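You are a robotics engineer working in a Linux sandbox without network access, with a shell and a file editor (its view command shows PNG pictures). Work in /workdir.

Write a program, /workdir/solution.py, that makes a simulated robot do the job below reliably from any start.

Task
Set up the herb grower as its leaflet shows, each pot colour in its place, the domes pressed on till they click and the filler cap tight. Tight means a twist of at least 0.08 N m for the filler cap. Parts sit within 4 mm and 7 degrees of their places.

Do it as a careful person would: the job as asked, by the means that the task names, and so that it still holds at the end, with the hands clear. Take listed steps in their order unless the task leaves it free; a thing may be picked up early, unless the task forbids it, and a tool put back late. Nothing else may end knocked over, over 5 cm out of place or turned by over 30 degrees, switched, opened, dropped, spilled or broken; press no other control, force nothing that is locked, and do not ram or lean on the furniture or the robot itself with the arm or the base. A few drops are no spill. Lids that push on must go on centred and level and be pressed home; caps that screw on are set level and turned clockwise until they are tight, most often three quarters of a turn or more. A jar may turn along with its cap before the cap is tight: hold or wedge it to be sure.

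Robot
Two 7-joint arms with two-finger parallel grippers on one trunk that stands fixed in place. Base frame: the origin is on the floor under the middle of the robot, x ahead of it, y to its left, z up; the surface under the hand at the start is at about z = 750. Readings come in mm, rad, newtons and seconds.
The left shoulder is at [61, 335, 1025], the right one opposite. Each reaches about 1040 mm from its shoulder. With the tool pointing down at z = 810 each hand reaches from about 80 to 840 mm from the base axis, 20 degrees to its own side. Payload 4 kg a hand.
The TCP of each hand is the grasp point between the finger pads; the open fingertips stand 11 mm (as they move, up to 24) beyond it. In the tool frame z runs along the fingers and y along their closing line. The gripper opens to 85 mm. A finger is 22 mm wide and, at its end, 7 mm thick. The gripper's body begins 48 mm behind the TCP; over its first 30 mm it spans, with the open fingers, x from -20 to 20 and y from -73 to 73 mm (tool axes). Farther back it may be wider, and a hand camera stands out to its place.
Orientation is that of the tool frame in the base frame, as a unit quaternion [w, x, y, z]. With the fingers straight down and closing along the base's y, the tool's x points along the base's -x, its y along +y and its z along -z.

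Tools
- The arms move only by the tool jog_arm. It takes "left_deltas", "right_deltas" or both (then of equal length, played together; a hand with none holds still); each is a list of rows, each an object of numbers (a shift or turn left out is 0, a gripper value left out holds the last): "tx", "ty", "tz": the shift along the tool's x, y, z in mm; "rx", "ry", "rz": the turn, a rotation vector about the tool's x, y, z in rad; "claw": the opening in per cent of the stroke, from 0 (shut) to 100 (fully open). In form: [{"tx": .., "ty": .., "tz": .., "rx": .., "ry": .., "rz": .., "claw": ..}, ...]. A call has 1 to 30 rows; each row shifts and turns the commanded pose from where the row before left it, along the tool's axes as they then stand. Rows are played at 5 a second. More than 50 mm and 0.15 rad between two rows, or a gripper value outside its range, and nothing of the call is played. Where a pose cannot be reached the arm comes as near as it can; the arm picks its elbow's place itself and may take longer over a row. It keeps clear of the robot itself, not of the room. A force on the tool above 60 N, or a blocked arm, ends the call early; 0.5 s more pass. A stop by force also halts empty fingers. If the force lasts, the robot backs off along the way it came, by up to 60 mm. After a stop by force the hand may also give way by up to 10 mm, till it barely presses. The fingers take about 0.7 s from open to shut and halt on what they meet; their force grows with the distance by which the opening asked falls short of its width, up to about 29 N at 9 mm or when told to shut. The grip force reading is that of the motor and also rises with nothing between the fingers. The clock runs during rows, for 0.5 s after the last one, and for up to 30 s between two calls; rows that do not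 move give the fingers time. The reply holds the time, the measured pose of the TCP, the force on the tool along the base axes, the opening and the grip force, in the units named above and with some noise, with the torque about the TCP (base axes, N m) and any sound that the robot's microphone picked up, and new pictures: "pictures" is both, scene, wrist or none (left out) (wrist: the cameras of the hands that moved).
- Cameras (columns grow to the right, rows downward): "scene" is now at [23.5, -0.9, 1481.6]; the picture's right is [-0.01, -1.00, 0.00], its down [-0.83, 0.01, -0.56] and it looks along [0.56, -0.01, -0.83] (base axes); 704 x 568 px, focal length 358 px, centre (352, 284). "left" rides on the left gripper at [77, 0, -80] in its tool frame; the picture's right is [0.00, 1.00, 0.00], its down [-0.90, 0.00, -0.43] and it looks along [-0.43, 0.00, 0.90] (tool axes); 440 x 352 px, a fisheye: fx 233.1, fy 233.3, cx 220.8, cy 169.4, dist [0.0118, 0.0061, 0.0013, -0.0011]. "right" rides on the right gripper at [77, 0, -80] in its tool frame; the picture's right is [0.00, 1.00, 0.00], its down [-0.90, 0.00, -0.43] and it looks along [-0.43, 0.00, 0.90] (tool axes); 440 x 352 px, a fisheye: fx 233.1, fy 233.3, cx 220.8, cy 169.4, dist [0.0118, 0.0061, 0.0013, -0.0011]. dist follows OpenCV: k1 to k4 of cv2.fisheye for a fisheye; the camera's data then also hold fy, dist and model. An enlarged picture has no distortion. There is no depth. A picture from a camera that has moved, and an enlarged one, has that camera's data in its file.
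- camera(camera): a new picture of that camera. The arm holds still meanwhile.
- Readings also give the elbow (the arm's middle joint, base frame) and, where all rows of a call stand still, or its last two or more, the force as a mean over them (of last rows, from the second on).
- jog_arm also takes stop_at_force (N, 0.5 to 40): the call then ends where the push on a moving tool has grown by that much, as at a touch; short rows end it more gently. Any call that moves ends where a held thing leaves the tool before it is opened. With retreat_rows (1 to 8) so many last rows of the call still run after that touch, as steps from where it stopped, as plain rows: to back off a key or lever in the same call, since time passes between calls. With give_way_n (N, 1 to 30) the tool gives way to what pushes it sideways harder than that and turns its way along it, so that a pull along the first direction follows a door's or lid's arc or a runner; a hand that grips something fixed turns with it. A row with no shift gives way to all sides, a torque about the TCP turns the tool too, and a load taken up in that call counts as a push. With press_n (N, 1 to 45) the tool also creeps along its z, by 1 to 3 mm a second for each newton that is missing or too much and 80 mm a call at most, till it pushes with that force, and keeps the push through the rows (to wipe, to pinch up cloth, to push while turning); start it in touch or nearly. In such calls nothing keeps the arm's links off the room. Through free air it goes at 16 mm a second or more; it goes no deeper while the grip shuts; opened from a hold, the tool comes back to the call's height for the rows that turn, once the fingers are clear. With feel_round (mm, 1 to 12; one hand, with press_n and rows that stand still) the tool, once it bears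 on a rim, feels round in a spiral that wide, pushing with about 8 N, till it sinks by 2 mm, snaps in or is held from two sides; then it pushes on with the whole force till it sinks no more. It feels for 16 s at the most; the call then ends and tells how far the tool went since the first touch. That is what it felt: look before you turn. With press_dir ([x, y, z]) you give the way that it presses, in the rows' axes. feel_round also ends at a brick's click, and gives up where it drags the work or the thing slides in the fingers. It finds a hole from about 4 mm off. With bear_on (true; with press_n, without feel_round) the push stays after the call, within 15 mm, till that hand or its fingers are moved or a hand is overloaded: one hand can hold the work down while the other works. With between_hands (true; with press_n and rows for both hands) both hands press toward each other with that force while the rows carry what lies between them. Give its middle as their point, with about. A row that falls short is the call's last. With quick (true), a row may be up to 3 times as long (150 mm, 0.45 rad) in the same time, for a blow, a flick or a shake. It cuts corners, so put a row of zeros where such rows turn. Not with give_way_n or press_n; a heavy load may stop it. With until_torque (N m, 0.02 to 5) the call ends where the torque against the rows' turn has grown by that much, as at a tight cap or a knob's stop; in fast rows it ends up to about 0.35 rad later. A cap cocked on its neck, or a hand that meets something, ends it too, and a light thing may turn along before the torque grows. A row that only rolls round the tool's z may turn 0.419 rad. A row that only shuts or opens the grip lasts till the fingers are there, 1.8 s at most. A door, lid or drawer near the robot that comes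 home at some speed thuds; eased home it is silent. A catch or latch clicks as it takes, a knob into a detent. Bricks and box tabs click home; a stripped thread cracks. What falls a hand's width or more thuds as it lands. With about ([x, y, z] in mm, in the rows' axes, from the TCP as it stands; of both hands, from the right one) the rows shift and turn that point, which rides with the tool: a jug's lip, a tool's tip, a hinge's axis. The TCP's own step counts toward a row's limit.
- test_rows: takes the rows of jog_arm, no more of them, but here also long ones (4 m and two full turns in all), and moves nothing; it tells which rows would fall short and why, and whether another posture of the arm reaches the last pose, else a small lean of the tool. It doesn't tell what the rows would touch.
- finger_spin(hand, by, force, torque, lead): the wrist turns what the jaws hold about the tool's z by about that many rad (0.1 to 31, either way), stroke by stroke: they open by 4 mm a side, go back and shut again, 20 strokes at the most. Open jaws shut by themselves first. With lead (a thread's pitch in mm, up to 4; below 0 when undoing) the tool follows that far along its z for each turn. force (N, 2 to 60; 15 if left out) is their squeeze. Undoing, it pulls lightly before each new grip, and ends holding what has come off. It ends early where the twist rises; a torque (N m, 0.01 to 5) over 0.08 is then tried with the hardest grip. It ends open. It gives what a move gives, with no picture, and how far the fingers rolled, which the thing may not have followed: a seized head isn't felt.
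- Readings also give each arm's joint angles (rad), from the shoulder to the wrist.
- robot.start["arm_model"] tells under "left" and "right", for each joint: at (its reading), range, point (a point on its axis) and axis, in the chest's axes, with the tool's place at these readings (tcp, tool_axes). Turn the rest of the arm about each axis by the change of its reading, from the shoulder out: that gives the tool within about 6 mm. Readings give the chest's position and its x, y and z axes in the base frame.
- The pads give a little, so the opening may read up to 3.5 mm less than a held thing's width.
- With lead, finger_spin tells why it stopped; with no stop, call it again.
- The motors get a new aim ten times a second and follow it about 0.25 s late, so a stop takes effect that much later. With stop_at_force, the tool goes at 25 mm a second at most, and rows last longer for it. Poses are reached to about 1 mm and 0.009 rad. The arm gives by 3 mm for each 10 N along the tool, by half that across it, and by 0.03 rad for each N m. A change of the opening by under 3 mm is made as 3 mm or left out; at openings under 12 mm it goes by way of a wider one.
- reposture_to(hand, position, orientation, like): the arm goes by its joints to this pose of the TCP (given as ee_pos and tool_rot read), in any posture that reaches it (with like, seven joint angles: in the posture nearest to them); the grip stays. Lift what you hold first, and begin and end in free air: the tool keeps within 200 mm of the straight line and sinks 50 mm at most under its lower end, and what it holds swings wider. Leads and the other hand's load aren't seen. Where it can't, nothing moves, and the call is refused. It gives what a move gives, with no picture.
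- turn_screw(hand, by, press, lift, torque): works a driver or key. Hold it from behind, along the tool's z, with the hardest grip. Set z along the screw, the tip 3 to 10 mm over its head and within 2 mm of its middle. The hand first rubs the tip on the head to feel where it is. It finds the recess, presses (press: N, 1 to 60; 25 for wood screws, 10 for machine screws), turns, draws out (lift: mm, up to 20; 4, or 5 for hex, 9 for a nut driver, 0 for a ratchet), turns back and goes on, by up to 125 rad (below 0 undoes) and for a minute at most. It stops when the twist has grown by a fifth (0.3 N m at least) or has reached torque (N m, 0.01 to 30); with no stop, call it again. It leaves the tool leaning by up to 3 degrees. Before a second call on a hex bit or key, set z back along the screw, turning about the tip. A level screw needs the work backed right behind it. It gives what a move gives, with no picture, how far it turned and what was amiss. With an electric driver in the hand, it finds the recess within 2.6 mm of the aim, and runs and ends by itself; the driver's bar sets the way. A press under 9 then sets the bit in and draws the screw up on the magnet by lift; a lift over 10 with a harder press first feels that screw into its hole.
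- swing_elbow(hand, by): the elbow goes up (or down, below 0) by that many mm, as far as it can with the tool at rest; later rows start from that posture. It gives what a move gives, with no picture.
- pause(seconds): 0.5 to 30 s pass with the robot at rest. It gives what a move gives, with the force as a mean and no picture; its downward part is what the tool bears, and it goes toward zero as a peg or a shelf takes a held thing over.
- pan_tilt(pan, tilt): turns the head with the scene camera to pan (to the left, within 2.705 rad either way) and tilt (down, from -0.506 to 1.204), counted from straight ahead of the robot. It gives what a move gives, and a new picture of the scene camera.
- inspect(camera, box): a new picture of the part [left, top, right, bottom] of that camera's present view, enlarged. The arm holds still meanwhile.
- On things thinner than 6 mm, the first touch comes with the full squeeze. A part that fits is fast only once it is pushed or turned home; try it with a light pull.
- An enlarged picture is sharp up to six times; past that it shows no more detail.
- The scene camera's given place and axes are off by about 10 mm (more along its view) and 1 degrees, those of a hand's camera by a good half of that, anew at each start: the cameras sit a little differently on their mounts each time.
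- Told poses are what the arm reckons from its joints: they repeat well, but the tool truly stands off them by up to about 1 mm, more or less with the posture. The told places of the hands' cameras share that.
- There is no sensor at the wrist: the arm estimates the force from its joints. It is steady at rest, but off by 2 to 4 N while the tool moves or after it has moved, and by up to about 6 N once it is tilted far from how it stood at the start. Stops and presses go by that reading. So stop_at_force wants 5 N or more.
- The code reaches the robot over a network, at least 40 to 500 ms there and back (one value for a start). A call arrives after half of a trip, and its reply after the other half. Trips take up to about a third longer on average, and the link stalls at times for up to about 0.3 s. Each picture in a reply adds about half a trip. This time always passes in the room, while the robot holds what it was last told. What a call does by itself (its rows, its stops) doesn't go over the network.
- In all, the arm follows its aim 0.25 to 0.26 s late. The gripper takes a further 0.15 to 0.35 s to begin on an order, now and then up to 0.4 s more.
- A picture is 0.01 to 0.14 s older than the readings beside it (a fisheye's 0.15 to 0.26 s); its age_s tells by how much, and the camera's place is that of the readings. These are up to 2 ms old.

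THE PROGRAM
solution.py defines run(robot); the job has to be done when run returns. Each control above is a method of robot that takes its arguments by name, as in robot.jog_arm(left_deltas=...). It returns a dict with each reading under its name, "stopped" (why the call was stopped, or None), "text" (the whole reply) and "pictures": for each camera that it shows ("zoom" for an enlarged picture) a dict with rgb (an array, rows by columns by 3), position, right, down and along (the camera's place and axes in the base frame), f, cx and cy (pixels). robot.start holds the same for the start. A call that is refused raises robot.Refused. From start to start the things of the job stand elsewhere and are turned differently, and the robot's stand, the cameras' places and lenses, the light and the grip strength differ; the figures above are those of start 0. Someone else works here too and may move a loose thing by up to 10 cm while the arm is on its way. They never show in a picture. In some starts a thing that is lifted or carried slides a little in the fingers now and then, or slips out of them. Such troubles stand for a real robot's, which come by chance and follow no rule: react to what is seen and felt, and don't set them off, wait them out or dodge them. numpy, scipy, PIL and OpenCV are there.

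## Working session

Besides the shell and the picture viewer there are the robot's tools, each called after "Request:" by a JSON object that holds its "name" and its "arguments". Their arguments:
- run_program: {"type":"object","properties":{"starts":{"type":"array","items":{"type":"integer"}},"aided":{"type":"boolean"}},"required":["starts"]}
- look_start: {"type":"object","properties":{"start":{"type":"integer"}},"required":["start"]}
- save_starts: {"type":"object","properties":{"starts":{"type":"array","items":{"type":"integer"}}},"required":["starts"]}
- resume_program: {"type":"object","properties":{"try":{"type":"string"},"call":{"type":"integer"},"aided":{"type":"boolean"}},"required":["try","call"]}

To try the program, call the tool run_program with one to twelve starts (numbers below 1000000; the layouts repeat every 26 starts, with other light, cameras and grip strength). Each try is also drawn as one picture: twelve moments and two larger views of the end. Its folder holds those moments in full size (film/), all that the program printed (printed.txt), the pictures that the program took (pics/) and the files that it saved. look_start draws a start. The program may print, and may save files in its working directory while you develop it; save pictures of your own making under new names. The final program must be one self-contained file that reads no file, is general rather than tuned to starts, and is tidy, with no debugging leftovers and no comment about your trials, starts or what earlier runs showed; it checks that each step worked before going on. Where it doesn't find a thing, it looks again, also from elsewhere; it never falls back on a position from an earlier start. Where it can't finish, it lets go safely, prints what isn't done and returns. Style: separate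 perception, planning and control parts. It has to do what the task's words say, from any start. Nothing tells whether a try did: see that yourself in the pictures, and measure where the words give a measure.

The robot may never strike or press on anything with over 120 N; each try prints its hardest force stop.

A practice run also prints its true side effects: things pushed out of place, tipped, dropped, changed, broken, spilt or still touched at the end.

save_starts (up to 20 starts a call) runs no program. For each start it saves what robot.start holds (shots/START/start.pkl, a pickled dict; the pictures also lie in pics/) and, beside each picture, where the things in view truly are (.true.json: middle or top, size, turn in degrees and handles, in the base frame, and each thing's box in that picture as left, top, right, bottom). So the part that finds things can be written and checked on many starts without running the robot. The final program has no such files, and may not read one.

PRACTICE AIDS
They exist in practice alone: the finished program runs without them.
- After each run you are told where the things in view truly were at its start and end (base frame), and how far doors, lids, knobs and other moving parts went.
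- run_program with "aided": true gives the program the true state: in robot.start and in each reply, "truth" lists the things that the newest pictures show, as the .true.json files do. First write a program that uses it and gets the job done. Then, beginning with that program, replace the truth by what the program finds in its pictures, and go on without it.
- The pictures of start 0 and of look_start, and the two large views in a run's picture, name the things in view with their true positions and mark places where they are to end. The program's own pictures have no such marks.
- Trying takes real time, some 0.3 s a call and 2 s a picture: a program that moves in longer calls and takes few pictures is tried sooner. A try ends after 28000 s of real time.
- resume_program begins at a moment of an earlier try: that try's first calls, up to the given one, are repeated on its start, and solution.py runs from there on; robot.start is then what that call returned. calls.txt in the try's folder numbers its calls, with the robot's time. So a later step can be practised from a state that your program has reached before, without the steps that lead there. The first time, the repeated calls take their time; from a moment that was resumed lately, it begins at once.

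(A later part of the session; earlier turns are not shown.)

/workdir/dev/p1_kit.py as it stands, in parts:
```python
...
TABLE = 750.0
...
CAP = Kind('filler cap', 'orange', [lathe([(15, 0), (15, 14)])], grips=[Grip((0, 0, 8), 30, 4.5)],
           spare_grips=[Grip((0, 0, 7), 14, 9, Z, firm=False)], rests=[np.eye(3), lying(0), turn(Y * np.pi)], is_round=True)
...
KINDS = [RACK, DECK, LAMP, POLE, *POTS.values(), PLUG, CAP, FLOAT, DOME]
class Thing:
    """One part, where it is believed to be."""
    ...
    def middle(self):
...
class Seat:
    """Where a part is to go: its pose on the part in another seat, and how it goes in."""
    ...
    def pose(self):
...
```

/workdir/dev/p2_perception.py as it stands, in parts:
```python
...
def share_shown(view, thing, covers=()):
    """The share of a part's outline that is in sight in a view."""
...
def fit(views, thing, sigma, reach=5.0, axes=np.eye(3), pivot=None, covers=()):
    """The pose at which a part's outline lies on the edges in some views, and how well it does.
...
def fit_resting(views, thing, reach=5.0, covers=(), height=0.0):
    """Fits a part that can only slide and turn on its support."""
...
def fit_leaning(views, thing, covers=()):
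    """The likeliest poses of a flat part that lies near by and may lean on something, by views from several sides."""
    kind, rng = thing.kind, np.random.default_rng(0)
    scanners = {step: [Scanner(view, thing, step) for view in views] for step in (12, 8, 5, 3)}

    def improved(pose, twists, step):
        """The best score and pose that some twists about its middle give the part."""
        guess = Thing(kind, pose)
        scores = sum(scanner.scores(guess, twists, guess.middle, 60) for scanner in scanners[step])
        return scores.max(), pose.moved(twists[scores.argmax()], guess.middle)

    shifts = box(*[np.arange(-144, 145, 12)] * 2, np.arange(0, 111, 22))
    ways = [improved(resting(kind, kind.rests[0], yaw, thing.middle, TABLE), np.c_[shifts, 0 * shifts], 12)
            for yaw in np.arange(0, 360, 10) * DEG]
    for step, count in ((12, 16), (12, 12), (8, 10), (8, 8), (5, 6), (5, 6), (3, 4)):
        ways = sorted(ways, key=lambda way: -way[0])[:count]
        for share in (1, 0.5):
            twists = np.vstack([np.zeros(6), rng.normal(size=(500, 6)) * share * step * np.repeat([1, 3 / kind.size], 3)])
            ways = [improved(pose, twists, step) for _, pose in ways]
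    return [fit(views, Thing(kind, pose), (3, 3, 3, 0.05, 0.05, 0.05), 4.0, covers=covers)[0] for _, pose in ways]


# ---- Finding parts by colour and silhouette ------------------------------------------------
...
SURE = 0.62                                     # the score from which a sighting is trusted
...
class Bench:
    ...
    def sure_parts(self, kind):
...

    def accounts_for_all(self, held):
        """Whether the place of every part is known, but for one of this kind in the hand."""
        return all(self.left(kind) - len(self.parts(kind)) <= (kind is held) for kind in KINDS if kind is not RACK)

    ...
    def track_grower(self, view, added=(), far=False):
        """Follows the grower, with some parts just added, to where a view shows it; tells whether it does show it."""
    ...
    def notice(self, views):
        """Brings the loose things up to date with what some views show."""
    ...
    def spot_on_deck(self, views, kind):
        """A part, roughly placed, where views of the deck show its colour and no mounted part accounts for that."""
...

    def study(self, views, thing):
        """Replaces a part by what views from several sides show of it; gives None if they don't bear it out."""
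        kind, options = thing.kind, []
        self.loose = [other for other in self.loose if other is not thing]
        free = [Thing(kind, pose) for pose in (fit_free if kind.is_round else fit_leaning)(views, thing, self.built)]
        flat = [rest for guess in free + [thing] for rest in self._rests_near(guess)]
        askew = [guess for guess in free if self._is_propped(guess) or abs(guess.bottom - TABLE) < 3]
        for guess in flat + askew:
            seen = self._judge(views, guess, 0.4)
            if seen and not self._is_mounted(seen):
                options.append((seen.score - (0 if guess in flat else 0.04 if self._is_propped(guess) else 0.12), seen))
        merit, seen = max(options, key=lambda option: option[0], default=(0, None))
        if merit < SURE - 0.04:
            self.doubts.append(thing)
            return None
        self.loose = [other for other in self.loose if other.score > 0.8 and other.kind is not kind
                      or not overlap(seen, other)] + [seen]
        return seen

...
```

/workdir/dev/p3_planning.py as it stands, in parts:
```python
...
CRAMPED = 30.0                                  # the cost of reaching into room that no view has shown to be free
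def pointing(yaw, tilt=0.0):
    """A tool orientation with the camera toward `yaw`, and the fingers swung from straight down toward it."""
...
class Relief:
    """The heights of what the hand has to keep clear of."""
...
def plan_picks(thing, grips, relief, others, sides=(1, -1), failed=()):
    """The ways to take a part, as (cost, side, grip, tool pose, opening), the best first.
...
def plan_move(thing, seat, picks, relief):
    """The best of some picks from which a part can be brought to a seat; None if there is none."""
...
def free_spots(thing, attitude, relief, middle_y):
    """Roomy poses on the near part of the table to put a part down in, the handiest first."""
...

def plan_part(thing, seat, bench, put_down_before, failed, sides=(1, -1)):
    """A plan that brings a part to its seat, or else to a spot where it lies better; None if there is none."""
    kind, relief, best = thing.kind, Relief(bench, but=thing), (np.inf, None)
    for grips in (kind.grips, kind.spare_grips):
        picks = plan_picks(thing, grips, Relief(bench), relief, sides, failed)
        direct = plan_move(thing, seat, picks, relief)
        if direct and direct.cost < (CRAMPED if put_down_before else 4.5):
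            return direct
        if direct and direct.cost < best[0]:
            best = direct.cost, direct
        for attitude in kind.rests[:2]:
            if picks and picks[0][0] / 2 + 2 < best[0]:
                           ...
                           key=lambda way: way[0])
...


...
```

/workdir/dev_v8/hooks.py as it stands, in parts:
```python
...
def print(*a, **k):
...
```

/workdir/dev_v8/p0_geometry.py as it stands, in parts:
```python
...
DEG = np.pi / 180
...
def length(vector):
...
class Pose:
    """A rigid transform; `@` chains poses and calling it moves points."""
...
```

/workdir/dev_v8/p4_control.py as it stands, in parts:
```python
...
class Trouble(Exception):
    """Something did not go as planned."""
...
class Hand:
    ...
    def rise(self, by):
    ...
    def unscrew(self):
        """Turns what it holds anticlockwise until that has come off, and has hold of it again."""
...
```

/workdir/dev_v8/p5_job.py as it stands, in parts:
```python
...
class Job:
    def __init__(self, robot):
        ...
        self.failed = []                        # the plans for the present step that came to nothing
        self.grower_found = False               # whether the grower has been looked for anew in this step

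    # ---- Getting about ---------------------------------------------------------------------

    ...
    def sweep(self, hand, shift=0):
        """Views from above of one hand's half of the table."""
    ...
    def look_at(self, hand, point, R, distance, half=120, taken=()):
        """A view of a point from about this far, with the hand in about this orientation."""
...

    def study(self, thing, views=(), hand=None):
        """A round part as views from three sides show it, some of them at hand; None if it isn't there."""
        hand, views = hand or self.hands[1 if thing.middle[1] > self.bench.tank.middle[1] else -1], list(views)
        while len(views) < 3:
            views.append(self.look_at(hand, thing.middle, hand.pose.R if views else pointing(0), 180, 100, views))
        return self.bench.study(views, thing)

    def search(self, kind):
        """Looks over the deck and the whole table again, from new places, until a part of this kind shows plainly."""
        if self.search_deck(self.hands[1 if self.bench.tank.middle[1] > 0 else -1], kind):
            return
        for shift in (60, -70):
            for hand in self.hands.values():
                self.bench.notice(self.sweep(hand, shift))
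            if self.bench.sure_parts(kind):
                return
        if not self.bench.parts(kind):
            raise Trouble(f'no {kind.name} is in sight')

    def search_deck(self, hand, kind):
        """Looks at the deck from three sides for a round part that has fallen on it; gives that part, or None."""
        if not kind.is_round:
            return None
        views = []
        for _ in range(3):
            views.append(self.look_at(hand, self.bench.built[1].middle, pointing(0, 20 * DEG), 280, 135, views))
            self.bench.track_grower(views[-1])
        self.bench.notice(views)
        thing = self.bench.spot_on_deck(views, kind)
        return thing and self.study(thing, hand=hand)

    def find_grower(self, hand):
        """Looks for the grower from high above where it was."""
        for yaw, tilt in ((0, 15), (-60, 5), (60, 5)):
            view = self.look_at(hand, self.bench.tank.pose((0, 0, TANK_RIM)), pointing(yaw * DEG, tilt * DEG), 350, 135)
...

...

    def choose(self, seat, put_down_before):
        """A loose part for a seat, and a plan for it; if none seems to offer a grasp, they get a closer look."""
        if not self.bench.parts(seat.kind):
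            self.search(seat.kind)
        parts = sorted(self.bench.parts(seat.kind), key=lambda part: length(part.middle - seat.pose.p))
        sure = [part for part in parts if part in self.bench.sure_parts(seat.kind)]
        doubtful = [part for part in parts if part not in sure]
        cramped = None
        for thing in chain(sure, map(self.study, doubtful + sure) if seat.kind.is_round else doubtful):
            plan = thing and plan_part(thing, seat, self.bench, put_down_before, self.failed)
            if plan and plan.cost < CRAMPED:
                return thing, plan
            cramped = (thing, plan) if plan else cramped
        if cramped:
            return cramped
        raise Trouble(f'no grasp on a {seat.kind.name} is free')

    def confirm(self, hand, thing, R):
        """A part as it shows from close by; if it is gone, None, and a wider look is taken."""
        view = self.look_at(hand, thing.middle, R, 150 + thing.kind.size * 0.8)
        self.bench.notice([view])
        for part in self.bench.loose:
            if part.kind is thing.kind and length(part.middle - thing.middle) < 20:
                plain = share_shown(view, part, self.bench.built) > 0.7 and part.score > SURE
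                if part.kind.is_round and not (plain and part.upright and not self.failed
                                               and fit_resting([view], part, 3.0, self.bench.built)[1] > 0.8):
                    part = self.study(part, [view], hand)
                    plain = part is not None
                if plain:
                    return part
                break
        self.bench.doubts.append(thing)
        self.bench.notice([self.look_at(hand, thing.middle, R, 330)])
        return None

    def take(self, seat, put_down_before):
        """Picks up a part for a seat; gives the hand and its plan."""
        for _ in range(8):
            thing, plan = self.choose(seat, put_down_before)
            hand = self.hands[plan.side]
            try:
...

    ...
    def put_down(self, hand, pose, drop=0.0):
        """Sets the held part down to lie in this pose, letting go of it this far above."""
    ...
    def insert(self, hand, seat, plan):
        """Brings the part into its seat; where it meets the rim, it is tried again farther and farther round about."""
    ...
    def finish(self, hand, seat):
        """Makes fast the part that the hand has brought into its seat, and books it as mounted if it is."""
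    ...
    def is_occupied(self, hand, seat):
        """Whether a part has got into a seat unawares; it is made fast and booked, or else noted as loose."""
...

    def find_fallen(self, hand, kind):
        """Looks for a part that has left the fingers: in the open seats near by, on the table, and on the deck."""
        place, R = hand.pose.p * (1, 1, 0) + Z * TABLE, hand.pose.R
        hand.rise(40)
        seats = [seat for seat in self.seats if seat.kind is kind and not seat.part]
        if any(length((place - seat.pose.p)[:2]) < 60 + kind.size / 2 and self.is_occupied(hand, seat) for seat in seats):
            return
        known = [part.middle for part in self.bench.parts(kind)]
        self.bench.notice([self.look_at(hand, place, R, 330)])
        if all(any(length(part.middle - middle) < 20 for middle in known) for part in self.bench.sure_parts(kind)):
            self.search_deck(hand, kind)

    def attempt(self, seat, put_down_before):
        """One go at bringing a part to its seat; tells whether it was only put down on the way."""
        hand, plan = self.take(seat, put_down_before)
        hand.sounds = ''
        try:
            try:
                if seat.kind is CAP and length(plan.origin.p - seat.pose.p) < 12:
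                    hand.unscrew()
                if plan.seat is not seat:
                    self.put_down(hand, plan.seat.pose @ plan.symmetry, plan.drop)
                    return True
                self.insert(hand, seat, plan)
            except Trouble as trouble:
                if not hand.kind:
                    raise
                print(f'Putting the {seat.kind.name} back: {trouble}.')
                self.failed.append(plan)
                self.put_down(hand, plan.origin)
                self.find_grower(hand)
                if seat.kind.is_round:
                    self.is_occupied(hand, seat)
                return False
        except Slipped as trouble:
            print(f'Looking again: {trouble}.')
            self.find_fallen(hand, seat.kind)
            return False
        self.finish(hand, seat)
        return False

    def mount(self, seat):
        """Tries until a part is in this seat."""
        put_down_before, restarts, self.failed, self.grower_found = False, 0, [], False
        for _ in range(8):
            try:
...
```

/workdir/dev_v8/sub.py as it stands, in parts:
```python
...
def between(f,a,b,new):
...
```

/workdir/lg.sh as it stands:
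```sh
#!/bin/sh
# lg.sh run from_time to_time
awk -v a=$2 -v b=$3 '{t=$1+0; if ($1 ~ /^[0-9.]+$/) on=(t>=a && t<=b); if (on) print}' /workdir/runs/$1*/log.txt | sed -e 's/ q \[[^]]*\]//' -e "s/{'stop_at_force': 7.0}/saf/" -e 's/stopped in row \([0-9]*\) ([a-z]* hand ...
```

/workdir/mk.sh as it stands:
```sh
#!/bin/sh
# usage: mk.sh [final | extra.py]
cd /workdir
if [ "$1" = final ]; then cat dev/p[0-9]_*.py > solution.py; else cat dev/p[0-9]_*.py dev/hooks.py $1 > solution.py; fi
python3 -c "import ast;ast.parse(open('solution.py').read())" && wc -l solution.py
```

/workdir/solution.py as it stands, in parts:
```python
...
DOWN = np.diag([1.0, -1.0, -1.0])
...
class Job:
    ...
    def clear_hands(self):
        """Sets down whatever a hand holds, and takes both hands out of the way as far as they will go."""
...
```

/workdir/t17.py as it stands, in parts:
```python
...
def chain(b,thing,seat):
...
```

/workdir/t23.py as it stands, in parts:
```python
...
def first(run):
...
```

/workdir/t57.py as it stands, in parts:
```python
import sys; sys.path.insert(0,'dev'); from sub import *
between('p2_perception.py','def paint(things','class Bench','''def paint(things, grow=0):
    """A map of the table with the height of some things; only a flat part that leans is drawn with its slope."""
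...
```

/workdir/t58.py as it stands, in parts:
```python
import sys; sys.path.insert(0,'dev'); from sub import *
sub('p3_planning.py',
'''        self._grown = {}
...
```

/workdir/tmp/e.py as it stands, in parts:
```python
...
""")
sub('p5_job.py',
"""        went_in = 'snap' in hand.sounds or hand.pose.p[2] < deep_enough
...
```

```bash
cd /workdir && cat > t61.py <<'E'
import sys; sys.path.insert(0,'dev'); from sub import *
sub('p3_planning.py',
'''def plan_part(thing, seat, bench, put_down_before, failed, sides=(1, -1)):
    """A plan that brings a part to its seat, or else to a spot where it lies better; None if there is none."""
    kind, relief, best = thing.kind, Relief(bench, but=thing), (np.inf, None)
''','''def plan_aside(thing, bench, failed, sides):
    """A plan that only takes a part out of the way, to a roomy spot well off; None if there is none."""
    kind, relief = thing.kind, Relief(bench, but=thing)
    picks = plan_picks(thing, kind.grips + kind.spare_grips, Relief(bench), relief, sides, failed)
    spots = [pose for pose in free_spots(thing, thing.pose.R, relief, bench.tank.middle[1])
             if length(pose.p - thing.pose.p) > 140]
    return next(filter(None, (plan_move(thing, Seat(kind, None, pose), picks, relief) for pose in spots[:30])), None)


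def plan_part(thing, seat, bench, put_down_before, failed, sides=(1, -1)):
    """A plan that brings a part to its seat, or else to a spot where it lies better; None if there is none."""
    if thing.kind is not seat.kind:
        return plan_aside(thing, bench, failed, sides)
    kind, relief, best = thing.kind, Relief(bench, but=thing), (np.inf, None)
''')
sub('p2_perception.py',
'''    def accounts_for_all(self, held):''','''    def neighbours(self, kind):
        """The small loose parts that stand close to one of this kind, the closest first."""
        def distance(thing):
            return min((length(thing.middle - part.middle) for part in self.parts(kind)), default=np.inf)

        near = [thing for other in KINDS if other.is_round and other is not kind for thing in self.sure_parts(other)]
        return sorted((thing for thing in near if distance(thing) < 60 + kind.size / 2), key=distance)

    def accounts_for_all(self, held):''')
between('p5_job.py','    def study(self','    def find_grower','''    def study(self, thing, views=(), hand=None):
        """A part as views from three sides show it, some of them at hand; None if it isn't there."""
        hand, views = hand or self.hands[1 if thing.middle[1] > self.bench.tank.middle[1] else -1], list(views)
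        distance, half = (180, 100) if thing.kind.is_round else (130 + thing.kind.size, 135)
        while len(views) < 3:
            views.append(self.look_at(hand, thing.middle, hand.pose.R if views else pointing(0), distance, half, views))
        return self.bench.study(views, thing)

    def search(self, kind):
        """Looks over the deck and the whole table again, from new places, until a part of this kind shows plainly."""
        if self.search_askew(self.hands[1 if self.bench.tank.middle[1] > 0 else -1], kind):
            return
        for shift in (60, -70):
            for hand in self.hands.values():
                self.bench.notice(self.sweep(hand, shift))
            if self.bench.sure_parts(kind):
                return
        if not self.bench.parts(kind):
            raise Trouble(f'no {kind.name} is in sight')

    def search_askew(self, hand, kind):
        """Looks from three sides for a part that lies on the deck, or leans where it has fallen; gives it, or None."""
        if not kind.is_round:
            place = self.bench.tank.middle if self.fell_at is None else self.fell_at
            return self.study(Thing(kind, Pose(place + Z * 40 - kind.middle)))
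        views = []
        for _ in range(3):
            views.append(self.look_at(hand, self.bench.built[1].middle, pointing(0, 20 * DEG), 280, 135, views))
            self.bench.track_grower(views[-1])
        self.bench.notice(views)
        thing = self.bench.spot_on_deck(views, kind)
        return thing and self.study(thing, hand=hand)

''')
between('p5_job.py','    def choose(self','    def take(self','''    def choose(self, seat, put_down_before):
        """A loose part for a seat, and a plan for it.

        If none seems to offer a grasp, they get a closer look; if that doesn't help, a part beside them is chosen.
        """
        if not self.bench.parts(seat.kind):
            self.search(seat.kind)
        parts = sorted(self.bench.parts(seat.kind), key=lambda part: length(part.middle - seat.pose.p))
        sure = [part for part in parts if part in self.bench.sure_parts(seat.kind)]
        doubtful = [part for part in parts if part not in sure]
        cramped = None
        for thing in chain(sure, map(self.study, doubtful + sure)):
            plan = thing and plan_part(thing, seat, self.bench, put_down_before, self.failed)
            if plan and plan.cost < CRAMPED:
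                return thing, plan
            cramped = (thing, plan) if plan else cramped
        if cramped:
            return cramped
        for thing in self.bench.neighbours(seat.kind):
            plan = plan_part(thing, seat, self.bench, put_down_before, self.failed)
            if plan:
                print(f'A {thing.kind.name} is in the way of the {seat.kind.name}.')
                return thing, plan
        raise Trouble(f'no grasp on a {seat.kind.name} is free')

    def is_plain(self, view, part):
        """Whether one view is enough to go by: it shows the part well, and as parts stand that haven't fallen."""
        if self.failed or part.score < SURE or share_shown(view, part, self.bench.built) < 0.7:
            return False
        if part.kind.is_round:
            return part.upright and fit_resting([view], part, 3.0, self.bench.built)[1] > 0.8
        return self.fell_at is None

    def confirm(self, hand, thing, R):
        """A part as it shows from close by; if it is gone, None, and a wider look is taken."""
        view = self.look_at(hand, thing.middle, R, 150 + thing.kind.size * 0.8)
        self.bench.notice([view])
        part = next((part for part in self.bench.loose
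                     if part.kind is thing.kind and length(part.middle - thing.middle) < 20), None)
        if part and not self.is_plain(view, part):
            part = self.study(part, [view], hand)
        if not part:
            self.bench.doubts.append(thing)
            self.bench.notice([self.look_at(hand, thing.middle, R, 330)])
        return part

''')
between('p5_job.py','    def find_fallen(self','    def mount(self','''    def find_fallen(self, hand, kind):
        """Looks for a part that has left the fingers: in the open seats near by, on the table, and lying askew."""
        place = self.fell_at = (hand.pose @ hand.hold)(kind.middle) * (1, 1, 0) + Z * TABLE
        R = hand.pose.R
        hand.rise(40)
        seats = [seat for seat in self.seats if seat.kind is kind and not seat.part and seat.carrier]
        if any(length((place - seat.pose.p)[:2]) < 60 + kind.size / 2 and self.is_occupied(hand, seat) for seat in seats):
            return
        known = [part.middle for part in self.bench.parts(kind)]
        self.bench.notice([self.look_at(hand, place, R, 330)])
        if all(any(length(part.middle - middle) < 20 for middle in known) for part in self.bench.sure_parts(kind)):
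            self.search_askew(hand, kind)

    def attempt(self, seat, put_down_before):
        """One go at bringing a part to its seat; tells whether it was only put down on the way."""
        hand, plan = self.take(seat, put_down_before)
        kind, hand.sounds = hand.kind, ''
        try:
            try:
                if kind is CAP and length(plan.origin.p - seat.pose.p) < 12:
                    hand.unscrew()
                if plan.seat is not seat:
                    self.put_down(hand, plan.seat.pose @ plan.symmetry, plan.drop)
                    return kind is seat.kind
                self.insert(hand, seat, plan)
            except Trouble as trouble:
                if not hand.kind:
                    raise
                print(f'Putting the {kind.name} back: {trouble}.')
                self.failed.append(plan)
                self.put_down(hand, plan.origin)
                self.find_grower(hand)
                if seat.kind.is_round:
                    self.is_occupied(hand, seat)
                return False
        except Slipped as trouble:
            print(f'Looking again: {trouble}.')
            self.find_fallen(hand, kind)
            return False
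        self.finish(hand, seat)
        return False

''')
sub('p5_job.py','''        self.grower_found = False               # whether the grower has been looked for anew in this step
''','''        self.grower_found = False               # whether the grower has been looked for anew in this step
        self.fell_at = None                     # where a part last left the fingers in this step
''','''        put_down_before, restarts, self.failed, self.grower_found = False, 0, [], False
''','''        self.failed, self.grower_found, self.fell_at = [], False, None
        put_down_before, restarts = False, 0
''')
E
python3 t61.py && ./mk.sh && grep -n "search_deck" dev/*.py; grep "FORCED\|== state" runs/026_start1{18,20,22,27}/log.txt; grep "FORCED\|== state" runs/026_start119/log.txt | tail -3;  grep "FORCED\|== state" runs/026_start1{16,24}/log.txt; grep "FORCED\|== state" runs/026_start126/log.txt | tail -2; ./lg.sh 026_start116 196 204; ./lg.sh 026_start124 190 200; ./lg.sh 026_start126 404 412; ./lg.sh 026_start120 105 112; ./lg.sh 026_start122 107 114; ./lg.sh 026_start127 107 113
```

```text
2452 solution.py
runs/026_start118/log.txt:  91.2 == state 48 before pot deck 1
runs/026_start118/log.txt: 153.4 FORCED DROP of pot deck at [-87.  61. 135.]
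runs/026_start120/log.txt:  70.0 == state 48 before pot deck 1
runs/026_start120/log.txt: 105.1 FORCED DROP of pot deck at [ 11. 143. 128.]
runs/026_start122/log.txt:  70.4 == state 48 before pot deck 1
runs/026_start122/log.txt: 107.5 FORCED DROP of pot deck at [ 13.  71. 128.]
runs/026_start127/log.txt:  73.0 == state 48 before pot deck 1
runs/026_start127/log.txt: 107.4 FORCED DROP of pot deck at [-51. 106. 128.]
 990.1 == state 510 before lamp pole 19
1084.8 == state 558 before lamp 20
1103.5 FORCED DROP of lamp at [  20. -253.   71.]
runs/026_start116/log.txt:  77.7 == state 48 before pot deck 1
runs/026_start116/log.txt: 126.8 == state 67 before green pot 2
runs/026_start116/log.txt: 155.5 == state 86 before purple pot 3
runs/026_start116/log.txt: 187.5 == state 106 before yellow pot 4
runs/026_start116/log.txt: 198.5 FORCED DROP of yellow pot at [ 96.  57. 154.]
runs/026_start116/log.txt: 269.7 == state 158 before yellow pot 5
runs/026_start124/log.txt:  81.6 == state 48 before pot deck 1
runs/026_start124/log.txt: 136.7 == state 67 before green pot 2
runs/026_start124/log.txt: 174.5 == state 89 before purple pot 3
runs/026_start124/log.txt: 191.1 FORCED DROP of purple pot at [ 29.  42. 164.]
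 378.9 == state 242 before plug 11
 405.1 FORCED DROP of plug at [-27. -82. 167.]
 196.7 #113 l 8 {'stop_at_force': 7} [718.1 95.8 809.2] yaw -60 tilt 25 F [0.0, 0.6, -0.2] g 71.3 
 198.5 #114 l 1 [717.8 96.2 810.3] yaw -60 tilt 25 F [-0.1, 0.7, 1.7] g 40.0 
 198.5 FORCED DROP of yellow pot at [ 96. 57. 154.]
 201.4 #116 l 10 [661.6 17.4 903.5] yaw -66 tilt 25 F [-0.2, 1.6, -0.5] g 57.1 
 203.1 #117 l 1 [661.6 17.5 903.3] yaw -66 tilt 25 F [-0.2, 1.5, -0.5] g 0.0 
 203.1 >> Looking again: the yellow pot left the fingers.
 191.1 #99 l 1 [539. 460. 808.4] yaw 0 tilt 5 F [-0.6, 1.7, 1.9] g 39.7 
 191.1 FORCED DROP of purple pot at [ 29. 42. 164.]
 197.6 #101 l 27 [594.5 3.2 913.9] yaw -27 tilt 5 F [2.4, 1.6, -0.6] g 56.3 
 199.4 #102 l 1 [594.5 3.2 914.2] yaw -27 tilt 5 F [2.5, 1.6, -0.6] g 0.0 
 199.4 >> Looking again: the purple pot left the fingers.
 405.1 #256 r 1 [ 622.7 -399.5 810.2] yaw 15 tilt -0 F [-0.5, -0.2, 2.1] g 24.5 
 405.1 FORCED DROP of plug at [-27. -82. 167.]
 409.7 #258 r 19 [ 587.7 -121.8 918.5] yaw 56 tilt -0 F [0.5, -1.7, -0.3] g 36.7 
 411.1 #259 r 1 [ 587.7 -121.8 918.6] yaw 56 tilt -0 F [0.6, -1.7, -0.3] g 0.0 
 411.1 >> Looking again: the plug left the fingers.
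 105.1 #56 l 1 [613.2 287.3 788.8] yaw -8 tilt -0 F [0.3, -1.0, 1.5] g 10.0 
 105.1 FORCED DROP of pot deck at [ 11. 143. 128.]
 109.3 #58 l 18 [626.7 153.2 878.6] yaw -91 tilt 0 F [1.8, -0.5, 0.5] g 22.4 
 110.7 #59 l 1 [626.7 153.2 878.6] yaw -91 tilt 0 F [1.8, -0.4, 0.6] g 0.0 
 110.7 >> Looking again: the pot deck left the fingers.
 111.8 #60 l 3 [626.4 153.1 918.6] yaw -91 tilt 0 F [0.2, 1.7, 0.0] g 0.0 
 107.5 #56 l 1 [541.1 274.9 789. ] yaw -75 tilt 0 F [-1.9, -1.9, 0.0] g 9.9 
 107.5 FORCED DROP of pot deck at [ 13. 71. 128.]
 111.5 #58 l 16 [576.6 81.4 877.8] yaw -152 tilt 0 F [-0.7, -0.1, -0.1] g 22.3 
 112.6 #59 l 1 [576.7 81.4 877.9] yaw -152 tilt 0 F [-0.7, 0.0, -0.1] g 0.0 
 112.6 >> Looking again: the pot deck left the fingers.
 113.8 #60 l 3 [576.5 80.9 918.6] yaw -152 tilt 0 F [-0.7, -1.3, 0.0] g 0.0 
 107.4 #56 l 1 [535.1 295.9 788.8] yaw 0 tilt 0 F [0.0, -0.2, 1.0] g 10.0 
 107.4 FORCED DROP of pot deck at [-51. 106. 128.]
 111.2 #58 l 15 [512.5 116.9 878.1] yaw 0 tilt 0 F [-0.5, 1.8, 0.4] g 22.4 
 112.4 #59 l 1 [512.5 116.9 878.1] yaw 0 tilt 0 F [-0.5, 1.8, 0.4] g 0.0 
 112.4 >> Looking again: the pot deck left the fingers.
```

```bash
cd /workdir && python3 - <<'E'
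import sys; sys.path.insert(0,'dev'); from sub import *
sub('p2_perception.py','''    return [fit(views, Thing(kind, pose), (3, 3, 3, 0.05, 0.05, 0.05), 4.0, covers=covers)[0] for _, pose in ways]
''','''    return [fit(views, Thing(kind, pose), (3, 3, 3, 0.05, 0.05, 0.05), 4.0, covers=covers)[0]
            for pose in [pose for _, pose in ways] + [thing.pose]]
''')
E
cat > dev/x_fall.py <<'E'

def experiment(robot):
    side, pick, steps = FALL
    job = Job(robot); hand = job.hands[side]; hand.parked = False; job.hands[-side].parked = True
    seat = next(s for s in job.seats if not s.part); kind = seat.kind
    job.bench.loose.remove(min(job.bench.parts(kind), key=lambda t: length(t.middle[:2] - pick)))
    hand.hold = Pose(-kind.grips[0].point * (1, -1, -1), DOWN)
    job.find_fallen(hand, kind)
    fell = job.fell_at; first = [True]; _att = job.attempt
    def att(*a):
        if first: job.fell_at = fell; first.pop()
        return _att(*a)
    job.attempt = att
    try:
        for seat in [s for s in job.seats if not s.part][:steps]:
            if not seat.part: job.mount(seat); _print('ok', seat.kind.name)
    except Trouble as t: print('Giving up', t)
    job.clear_hands()
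E
cat > fall.sh <<'E'
#!/bin/sh
# fall.sh run state side x y steps
cd /workdir; ./res.sh $1 $2 dev/x_fall.py; echo "FALL=($3,($4,$5),$6)" >> solution.py
E
chmod +x fall.sh; ./fall.sh 026_start118 48 1 511 295 2; ls runs | tail -3
```

```text
2471 solution.py
026_start125
026_start126
026_start127
```

Request:
{"name": "resume_program", "arguments": {"try": "026_start118", "call": 71, "aided": true}}

```text
start 118: the program ran to its end; ended at 289 s after 68 calls; force stops 0; side effects: none; picture: runs/027_start118/film.png
truly, at the start (base frame, mm): pot deck middle [512.0, 296.0, 765.0], turned -81.0 degrees; green net pot middle [634.0, 527.0, 776.0], turned 166.0 degrees; seedling plug middle [420.0, 5.0, 777.0], turned 142.0 degrees; purple net pot middle [781.0, 309.0, 776.0], turned -5.0 degrees; seedling plug middle [717.0, -389.0, 777.0], turned 0.0 degrees; yellow net pot middle [722.0, 32.0, 776.0], turned 56.0 degrees; seedling plug middle [816.0, -247.0, 777.0], turned -33.0 degrees; yellow net pot middle [436.0, 551.0, 776.0], turned 24.0 degrees; seedling plug middle [834.0, -322.0, 777.0], turned -116.0 degrees; green net pot middle [681.0, 283.0, 776.0], turned 167.0 degrees; seedling plug middle [553.0, -430.0, 761.0], turned -93.0 degrees; level float middle [637.0, -463.0, 790.0], turned 166.0 degrees; lamp pole middle [560.0, 460.0, 756.0], turned -90.0 degrees; grow lamp middle [656.0, -243.0, 766.0], turned 77.0 degrees; grow dome middle [427.0, -74.0, 768.0], turned -130.0 degrees; grow dome middle [603.0, -398.0, 768.0], turned -113.0 degrees
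truly, at the end (base frame, mm): pot deck middle [564.0, 11.0, 827.0], turned -90.0 degrees; green net pot middle [634.0, 527.0, 776.0], turned 166.0 degrees; seedling plug middle [465.0, 32.0, 761.0], turned -125.0 degrees; purple net pot middle [781.0, 309.0, 776.0], turned -5.0 degrees; seedling plug middle [717.0, -389.0, 777.0], turned 0.0 degrees; yellow net pot middle [722.0, 32.0, 776.0], turned 56.0 degrees; seedling plug middle [816.0, -247.0, 777.0], turned -33.0 degrees; yellow net pot middle [436.0, 551.0, 776.0], turned 24.0 degrees; seedling plug middle [834.0, -322.0, 777.0], turned -116.0 degrees; green net pot middle [599.0, 86.0, 810.0], turned 152.0 degrees; seedling plug middle [553.0, -430.0, 761.0], turned -93.0 degrees; level float middle [637.0, -463.0, 790.0], turned 166.0 degrees; lamp pole middle [560.0, 460.0, 756.0], turned -90.0 degrees; grow lamp middle [656.0, -243.0, 766.0], turned 77.0 degrees; grow dome middle [701.0, -88.0, 768.0], turned 148.0 degrees; grow dome middle [427.0, -74.0, 768.0], turned -130.0 degrees
ok pot deck
ok green pot
```

```bash
cd /workdir && ./lg.sh 027_start118 160 260 150 | grep -v "^ [a-z]" | grep -v "fit" | head -40; ./fall.sh 026_start127 48 1 554 296 1
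```

```text
 164.3 #52 l 3 [477. 70.7 924.3] yaw -1 tilt -5 F [0.2, -1.3, -1.5] g 0.0 
 167.1 #54 l 6 [ 569.6 10.6 1010.9] yaw 0 tilt 12 F [1.1, 0.5, -0.5] g 85.3 
 172.5 #57 l 15 [ 565. 50.3 1005. ] yaw 90 tilt 0 F [0.7, -0.8, -0.4] g 85.3 
 178.8 #60 l 19 [467.5 87.2 974.6] yaw -30 tilt 25 F [3.1, -0.4, 0.1] g 85.3 
 178.8 notice [61] 0.8s dome [426.3 -74. 768.5] 0.84; plug [465.3 37. 777. ] 0.62
 183.0 #63 l 7 [ 464. 70.7 1055.3] yaw -0 tilt 25 F [1.3, -0.4, -1.2] g 85.3 
 188.5 #66 l 16 [ 496. 232. 1002.3] yaw -90 tilt 55 F [1.3, -1.4, 0.5] g 85.3 
 192.5 #69 l 10 [ 496.3 -11.2 1044.8] yaw -90 tilt 0 F [0.5, 0.4, 0.6] g 85.3 
 192.5 study [64, 67, 70] 5.0s pot deck [496.8 70.5 790. ] -> [443.8 121.5 799.7] tilt 31 bottom 749.4 0.79 true-err [-0.2 -0.5 0.7] tilt 31 yaw -97.0
 192.5 == state 70 before pot deck 1
 192.5 plan pot deck [443.8 121.5 799.7] 0.2s cost 3.3 side 1 pick [416.9 125. 812.9] yaw 173 tilt -16 gap 54 drop 0.0 -> seat [548.4 10. 852.4] yaw 1
 202.3 #72 l 15 [ 374. 121.7 1029.5] yaw 180 tilt 0 F [1.2, -0.6, -0.2] g 85.3 
 202.3 notice [73] 1.3s pot deck [443.9 122.4 799.7] tilt 31 0.81; dome [426.3 -74. 768.5] 0.84; green pot [680.5 282.2 775.5] 0.82; yellow pot [722.4
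 208.4 #75 l 13 [ 525.7 262.4 1011.2] yaw -120 tilt 55 F [-0.1, -0.5, 1.3] g 85.3 
 213.1 #78 l 13 [ 484.6 50.6 1055.2] yaw -60 tilt 0 F [0.9, -0.1, 0.3] g 85.3 
 213.1 study [73, 76, 79] 5.9s pot deck [443.9 122.4 799.7] -> [443.9 122.1 799.8] tilt 31 bottom 749.6 0.77 true-err [-0.1 0.1 0.8] tilt 31 yaw -97.0
 213.1 plan pot deck [443.9 122.1 799.8] 0.1s cost 3.3 side 1 pick [417. 125.6 813. ] yaw 173 tilt -16 gap 54 drop 0.0 -> seat [548.4 10. 852.4] yaw 1
 225.0 #81 l 20 [415.8 125.4 876.5] yaw 172 tilt -16 F [3.1, 0.1, 1.3] g 54.3 
 230.0 #83 l 17 {'stop_at_force': 7} [417. 126. 813.6] yaw 172 tilt -16 F [1.5, 0.4, 1.4] g 54.3 
 232.0 #84 l 1 [416.8 126. 813.5] yaw 172 tilt -16 F [1.4, 1.0, 1.2] g 10.0 
 236.9 #86 l 17 [593.7 10.2 886.4] yaw -180 tilt 15 F [0.7, -1.0, -1.8] g 10.0 
 240.1 #88 l 5 [547.3 10.7 868.4] yaw -180 tilt 15 F [0.6, 0.1, -1.8] g 10.0 
 242.2 #89 l 6 {'stop_at_force': 7} [547.8 10.9 857.3] yaw -180 tilt 15 F [1.6, -0.1, 0.0] g 10.0 
 244.0 #90 l 3 {'stop_at_force': 7} [547.4 11.3 854.3] yaw 180 tilt 15 F [1.1, -0.2, 2.0] g 10.0 TOUCH3 
 245.5 #91 l 1 [547.5 11.3 854.3] yaw 180 tilt 15 F [0.7, 0.4, 2.2] g 21.3 
 247.0 #92 l 3 [547. 11. 899.3] yaw 180 tilt 15 F [1.1, -0.8, -0.2] g 21.6 
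 249.5 #94 l 5 [ 524.6 11.9 1005.3] yaw 180 tilt 0 F [1.5, -0.4, -0.6] g 85.3 
 249.5 >> The pot deck is in place.
 249.5 == state 95 before green pot 2
 249.5 plan green pot [680.5 282.2 775.5] 0.7s cost 1.0 side 1 pick [680.5 282.2 806.7] yaw -15 tilt 0 gap 71 drop 6.0 -> seat [599.5 86.2 841.3] yaw 
 257.4 #97 l 25 [684.1 281.7 867.8] yaw -15 tilt -0 F [0.9, -0.9, 0.4] g 85.3 
 257.4 notice [98] 0.3s green pot [680.2 282.9 775.5] 0.85
 257.4 plan green pot [680.2 282.9 775.5] 0.5s cost 1.0 side 1 pick [680.2 282.9 806.7] yaw -15 tilt 0 gap 71 drop 6.0 -> seat [599.5 86.2 841.3] yaw 
2471 solution.py
```

Request:
{"name": "resume_program", "arguments": {"try": "026_start127", "call": 59, "aided": true}}

```text
start 127: the program ran to its end; ended at 190 s after 50 calls; force stops 0; side effects: none; picture: runs/028_start127/film.png
truly, at the start (base frame, mm): pot deck middle [555.0, 295.0, 765.0], turned -90.0 degrees; green net pot middle [377.0, 151.0, 776.0], turned -147.0 degrees; seedling plug middle [731.0, -18.0, 777.0], turned -100.0 degrees; purple net pot middle [853.0, 289.0, 776.0], turned -82.0 degrees; seedling plug middle [569.0, -381.0, 777.0], turned 22.0 degrees; yellow net pot middle [706.0, 48.0, 776.0], turned 171.0 degrees; seedling plug middle [712.0, -121.0, 777.0], turned 120.0 degrees; yellow net pot middle [738.0, 210.0, 776.0], turned 13.0 degrees; seedling plug middle [381.0, -456.0, 777.0], turned -165.0 degrees; green net pot middle [658.0, 466.0, 776.0], turned 52.0 degrees; seedling plug middle [516.0, -288.0, 782.0], turned -167.0 degrees; level float middle [578.0, -430.0, 790.0], turned -165.0 degrees; lamp pole middle [514.0, 483.0, 756.0], turned -90.0 degrees; grow lamp middle [688.0, -276.0, 766.0],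 turned -91.0 degrees; grow dome middle [411.0, -231.0, 768.0], turned -44.0 degrees; grow dome middle [392.0, -51.0, 768.0], turned 14.0 degrees
truly, at the end (base frame, mm): pot deck middle [566.0, 11.0, 827.0], turned -90.0 degrees; green net pot middle [377.0, 151.0, 776.0], turned -147.0 degrees; seedling plug middle [731.0, -18.0, 777.0], turned -100.0 degrees; purple net pot middle [853.0, 289.0, 776.0], turned -82.0 degrees; seedling plug middle [569.0, -381.0, 777.0], turned 22.0 degrees; yellow net pot middle [706.0, 48.0, 776.0], turned 171.0 degrees; seedling plug middle [712.0, -121.0, 777.0], turned 120.0 degrees; yellow net pot middle [738.0, 210.0, 776.0], turned 13.0 degrees; seedling plug middle [381.0, -456.0, 777.0], turned -165.0 degrees; green net pot middle [658.0, 466.0, 776.0], turned 52.0 degrees; seedling plug middle [516.0, -288.0, 782.0], turned -167.0 degrees; level float middle [578.0, -430.0, 790.0], turned -165.0 degrees; lamp pole middle [514.0, 483.0, 756.0], turned -90.0 degrees; grow lamp middle [688.0, -276.0, 766.0], turned -91.0 degrees; grow dome middle [411.0, -231.0, 768.0], turned -44.0 degrees; grow dome middle [392.0, -51.0, 768.0], turned 14.0 degrees
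ok pot deck
```

```bash
cd /workdir && ./fall.sh 026_start116 106 1 718 96 2
```

```text
2471 solution.py
```

Request:
{"name": "resume_program", "arguments": {"try": "026_start116", "call": 117, "aided": true}}

```text
start 116: the program ran to its end; ended at 444 s after 140 calls; force stops 0; side effects: none; picture: runs/029_start116/film.png
truly, at the start (base frame, mm): pot deck middle [547.0, 248.0, 765.0], turned -83.0 degrees; green net pot middle [850.0, 290.0, 776.0], turned 41.0 degrees; seedling plug middle [414.0, -112.0, 777.0], turned -137.0 degrees; purple net pot middle [789.0, 429.0, 776.0], turned -24.0 degrees; seedling plug middle [705.0, 9.0, 777.0], turned -118.0 degrees; yellow net pot middle [720.0, 92.0, 776.0], turned 20.0 degrees; seedling plug middle [670.0, -472.0, 777.0], turned 26.0 degrees; yellow net pot middle [711.0, 271.0, 776.0], turned -42.0 degrees; seedling plug middle [326.0, -192.0, 777.0], turned 46.0 degrees; green net pot middle [742.0, 179.0, 776.0], turned -84.0 degrees; seedling plug middle [593.0, -377.0, 777.0], turned 39.0 degrees; level float middle [426.0, -280.0, 790.0], turned 63.0 degrees; lamp pole middle [521.0, 425.0, 756.0], turned -84.0 degrees; grow lamp middle [732.0, -331.0, 766.0], turned 180.0 degrees; grow dome middle [628.0, -216.0, 768.0], turned 143.0 degrees; grow dome middle [774.0, -449.0, 768.0], turned -107.0 degrees
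truly, at the end (base frame, mm): pot deck middle [565.0, -40.0, 827.0], turned -90.0 degrees; green net pot middle [850.0, 290.0, 776.0], turned 41.0 degrees; seedling plug middle [414.0, -112.0, 777.0], turned -137.0 degrees; purple net pot middle [600.0, -40.0, 810.0], turned -52.0 degrees; seedling plug middle [698.0, 160.0, 777.0], turned -94.0 degrees; yellow net pot middle [533.0, -1.0, 810.0], turned 10.0 degrees; seedling plug middle [670.0, -472.0, 777.0], turned 26.0 degrees; yellow net pot middle [601.0, -115.0, 810.0], turned -78.0 degrees; seedling plug middle [326.0, -192.0, 777.0], turned 46.0 degrees; green net pot middle [600.0, 35.0, 810.0], turned -98.0 degrees; seedling plug middle [593.0, -377.0, 777.0], turned 39.0 degrees; level float middle [426.0, -280.0, 790.0], turned 63.0 degrees; lamp pole middle [521.0, 425.0, 756.0], turned -84.0 degrees; grow lamp middle [732.0, -331.0, 766.0], turned 180.0 degrees; grow dome middle [628.0, -216.0, 768.0], turned 143.0 degrees; grow dome middle [774.0, -449.0, 768.0], turned -107.0 degrees
218 The yellow pot is not where it was.
ok yellow pot
283 A plug is in the way of the yellow pot.
317 A dome is in the way of the yellow pot.
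ok yellow pot
```

```bash
cd /workdir && ./fall.sh 026_start124 89 1 539 460 1
```

```text
2471 solution.py
```

Request:
{"name": "resume_program", "arguments": {"try": "026_start124", "call": 102, "aided": true}}

```text
start 124: the program ran to its end; ended at 297 s after 58 calls; force stops 0; side effects: none; picture: runs/030_start124/film.png
truly, at the start (base frame, mm): pot deck middle [566.0, 233.0, 765.0], turned 157.0 degrees; green net pot middle [662.0, 398.0, 776.0], turned 2.0 degrees; seedling plug middle [610.0, -439.0, 777.0], turned 85.0 degrees; purple net pot middle [540.0, 460.0, 776.0], turned -108.0 degrees; seedling plug middle [396.0, -325.0, 777.0], turned -150.0 degrees; yellow net pot middle [805.0, 253.0, 776.0], turned 61.0 degrees; seedling plug middle [559.0, -436.0, 777.0], turned -160.0 degrees; yellow net pot middle [875.0, 349.0, 776.0], turned -5.0 degrees; seedling plug middle [525.0, -519.0, 761.0], turned 25.0 degrees; green net pot middle [706.0, -7.0, 776.0], turned 62.0 degrees; seedling plug middle [511.0, -181.0, 779.0], turned -60.0 degrees; level float middle [693.0, -502.0, 790.0], turned 89.0 degrees; lamp pole middle [522.0, 398.0, 756.0], turned -92.0 degrees; grow lamp middle [694.0, -305.0, 766.0], turned -90.0 degrees; grow dome middle [301.0, -402.0, 768.0], turned 63.0 degrees; grow dome middle [442.0, 64.0, 768.0], turned -34.0 degrees
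truly, at the end (base frame, mm): pot deck middle [566.0, -40.0, 827.0], turned -90.0 degrees; green net pot middle [662.0, 398.0, 776.0], turned 2.0 degrees; seedling plug middle [610.0, -439.0, 777.0], turned 85.0 degrees; purple net pot middle [600.0, -41.0, 810.0], turned -151.0 degrees; seedling plug middle [396.0, -325.0, 777.0], turned -150.0 degrees; yellow net pot middle [805.0, 253.0, 776.0], turned 61.0 degrees; seedling plug middle [559.0, -436.0, 777.0], turned -160.0 degrees; yellow net pot middle [875.0, 349.0, 776.0], turned -5.0 degrees; seedling plug middle [525.0, -519.0, 761.0], turned 25.0 degrees; green net pot middle [600.0, 36.0, 810.0], turned 76.0 degrees; seedling plug middle [511.0, -181.0, 779.0], turned -60.0 degrees; level float middle [693.0, -502.0, 790.0], turned 89.0 degrees; lamp pole middle [522.0, 398.0, 756.0], turned -92.0 degrees; grow lamp middle [694.0, -305.0, 766.0], turned -90.0 degrees; grow dome middle [301.0, -402.0, 768.0], turned 63.0 degrees; grow dome middle [442.0, 64.0, 768.0], turned -34.0 degrees
ok purple pot
```

```bash
cd /workdir && rm -rf dev_v8 && cp -r dev dev_v8 && ./mk.sh dev/x_drop.py
```

```text
2485 solution.py
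```

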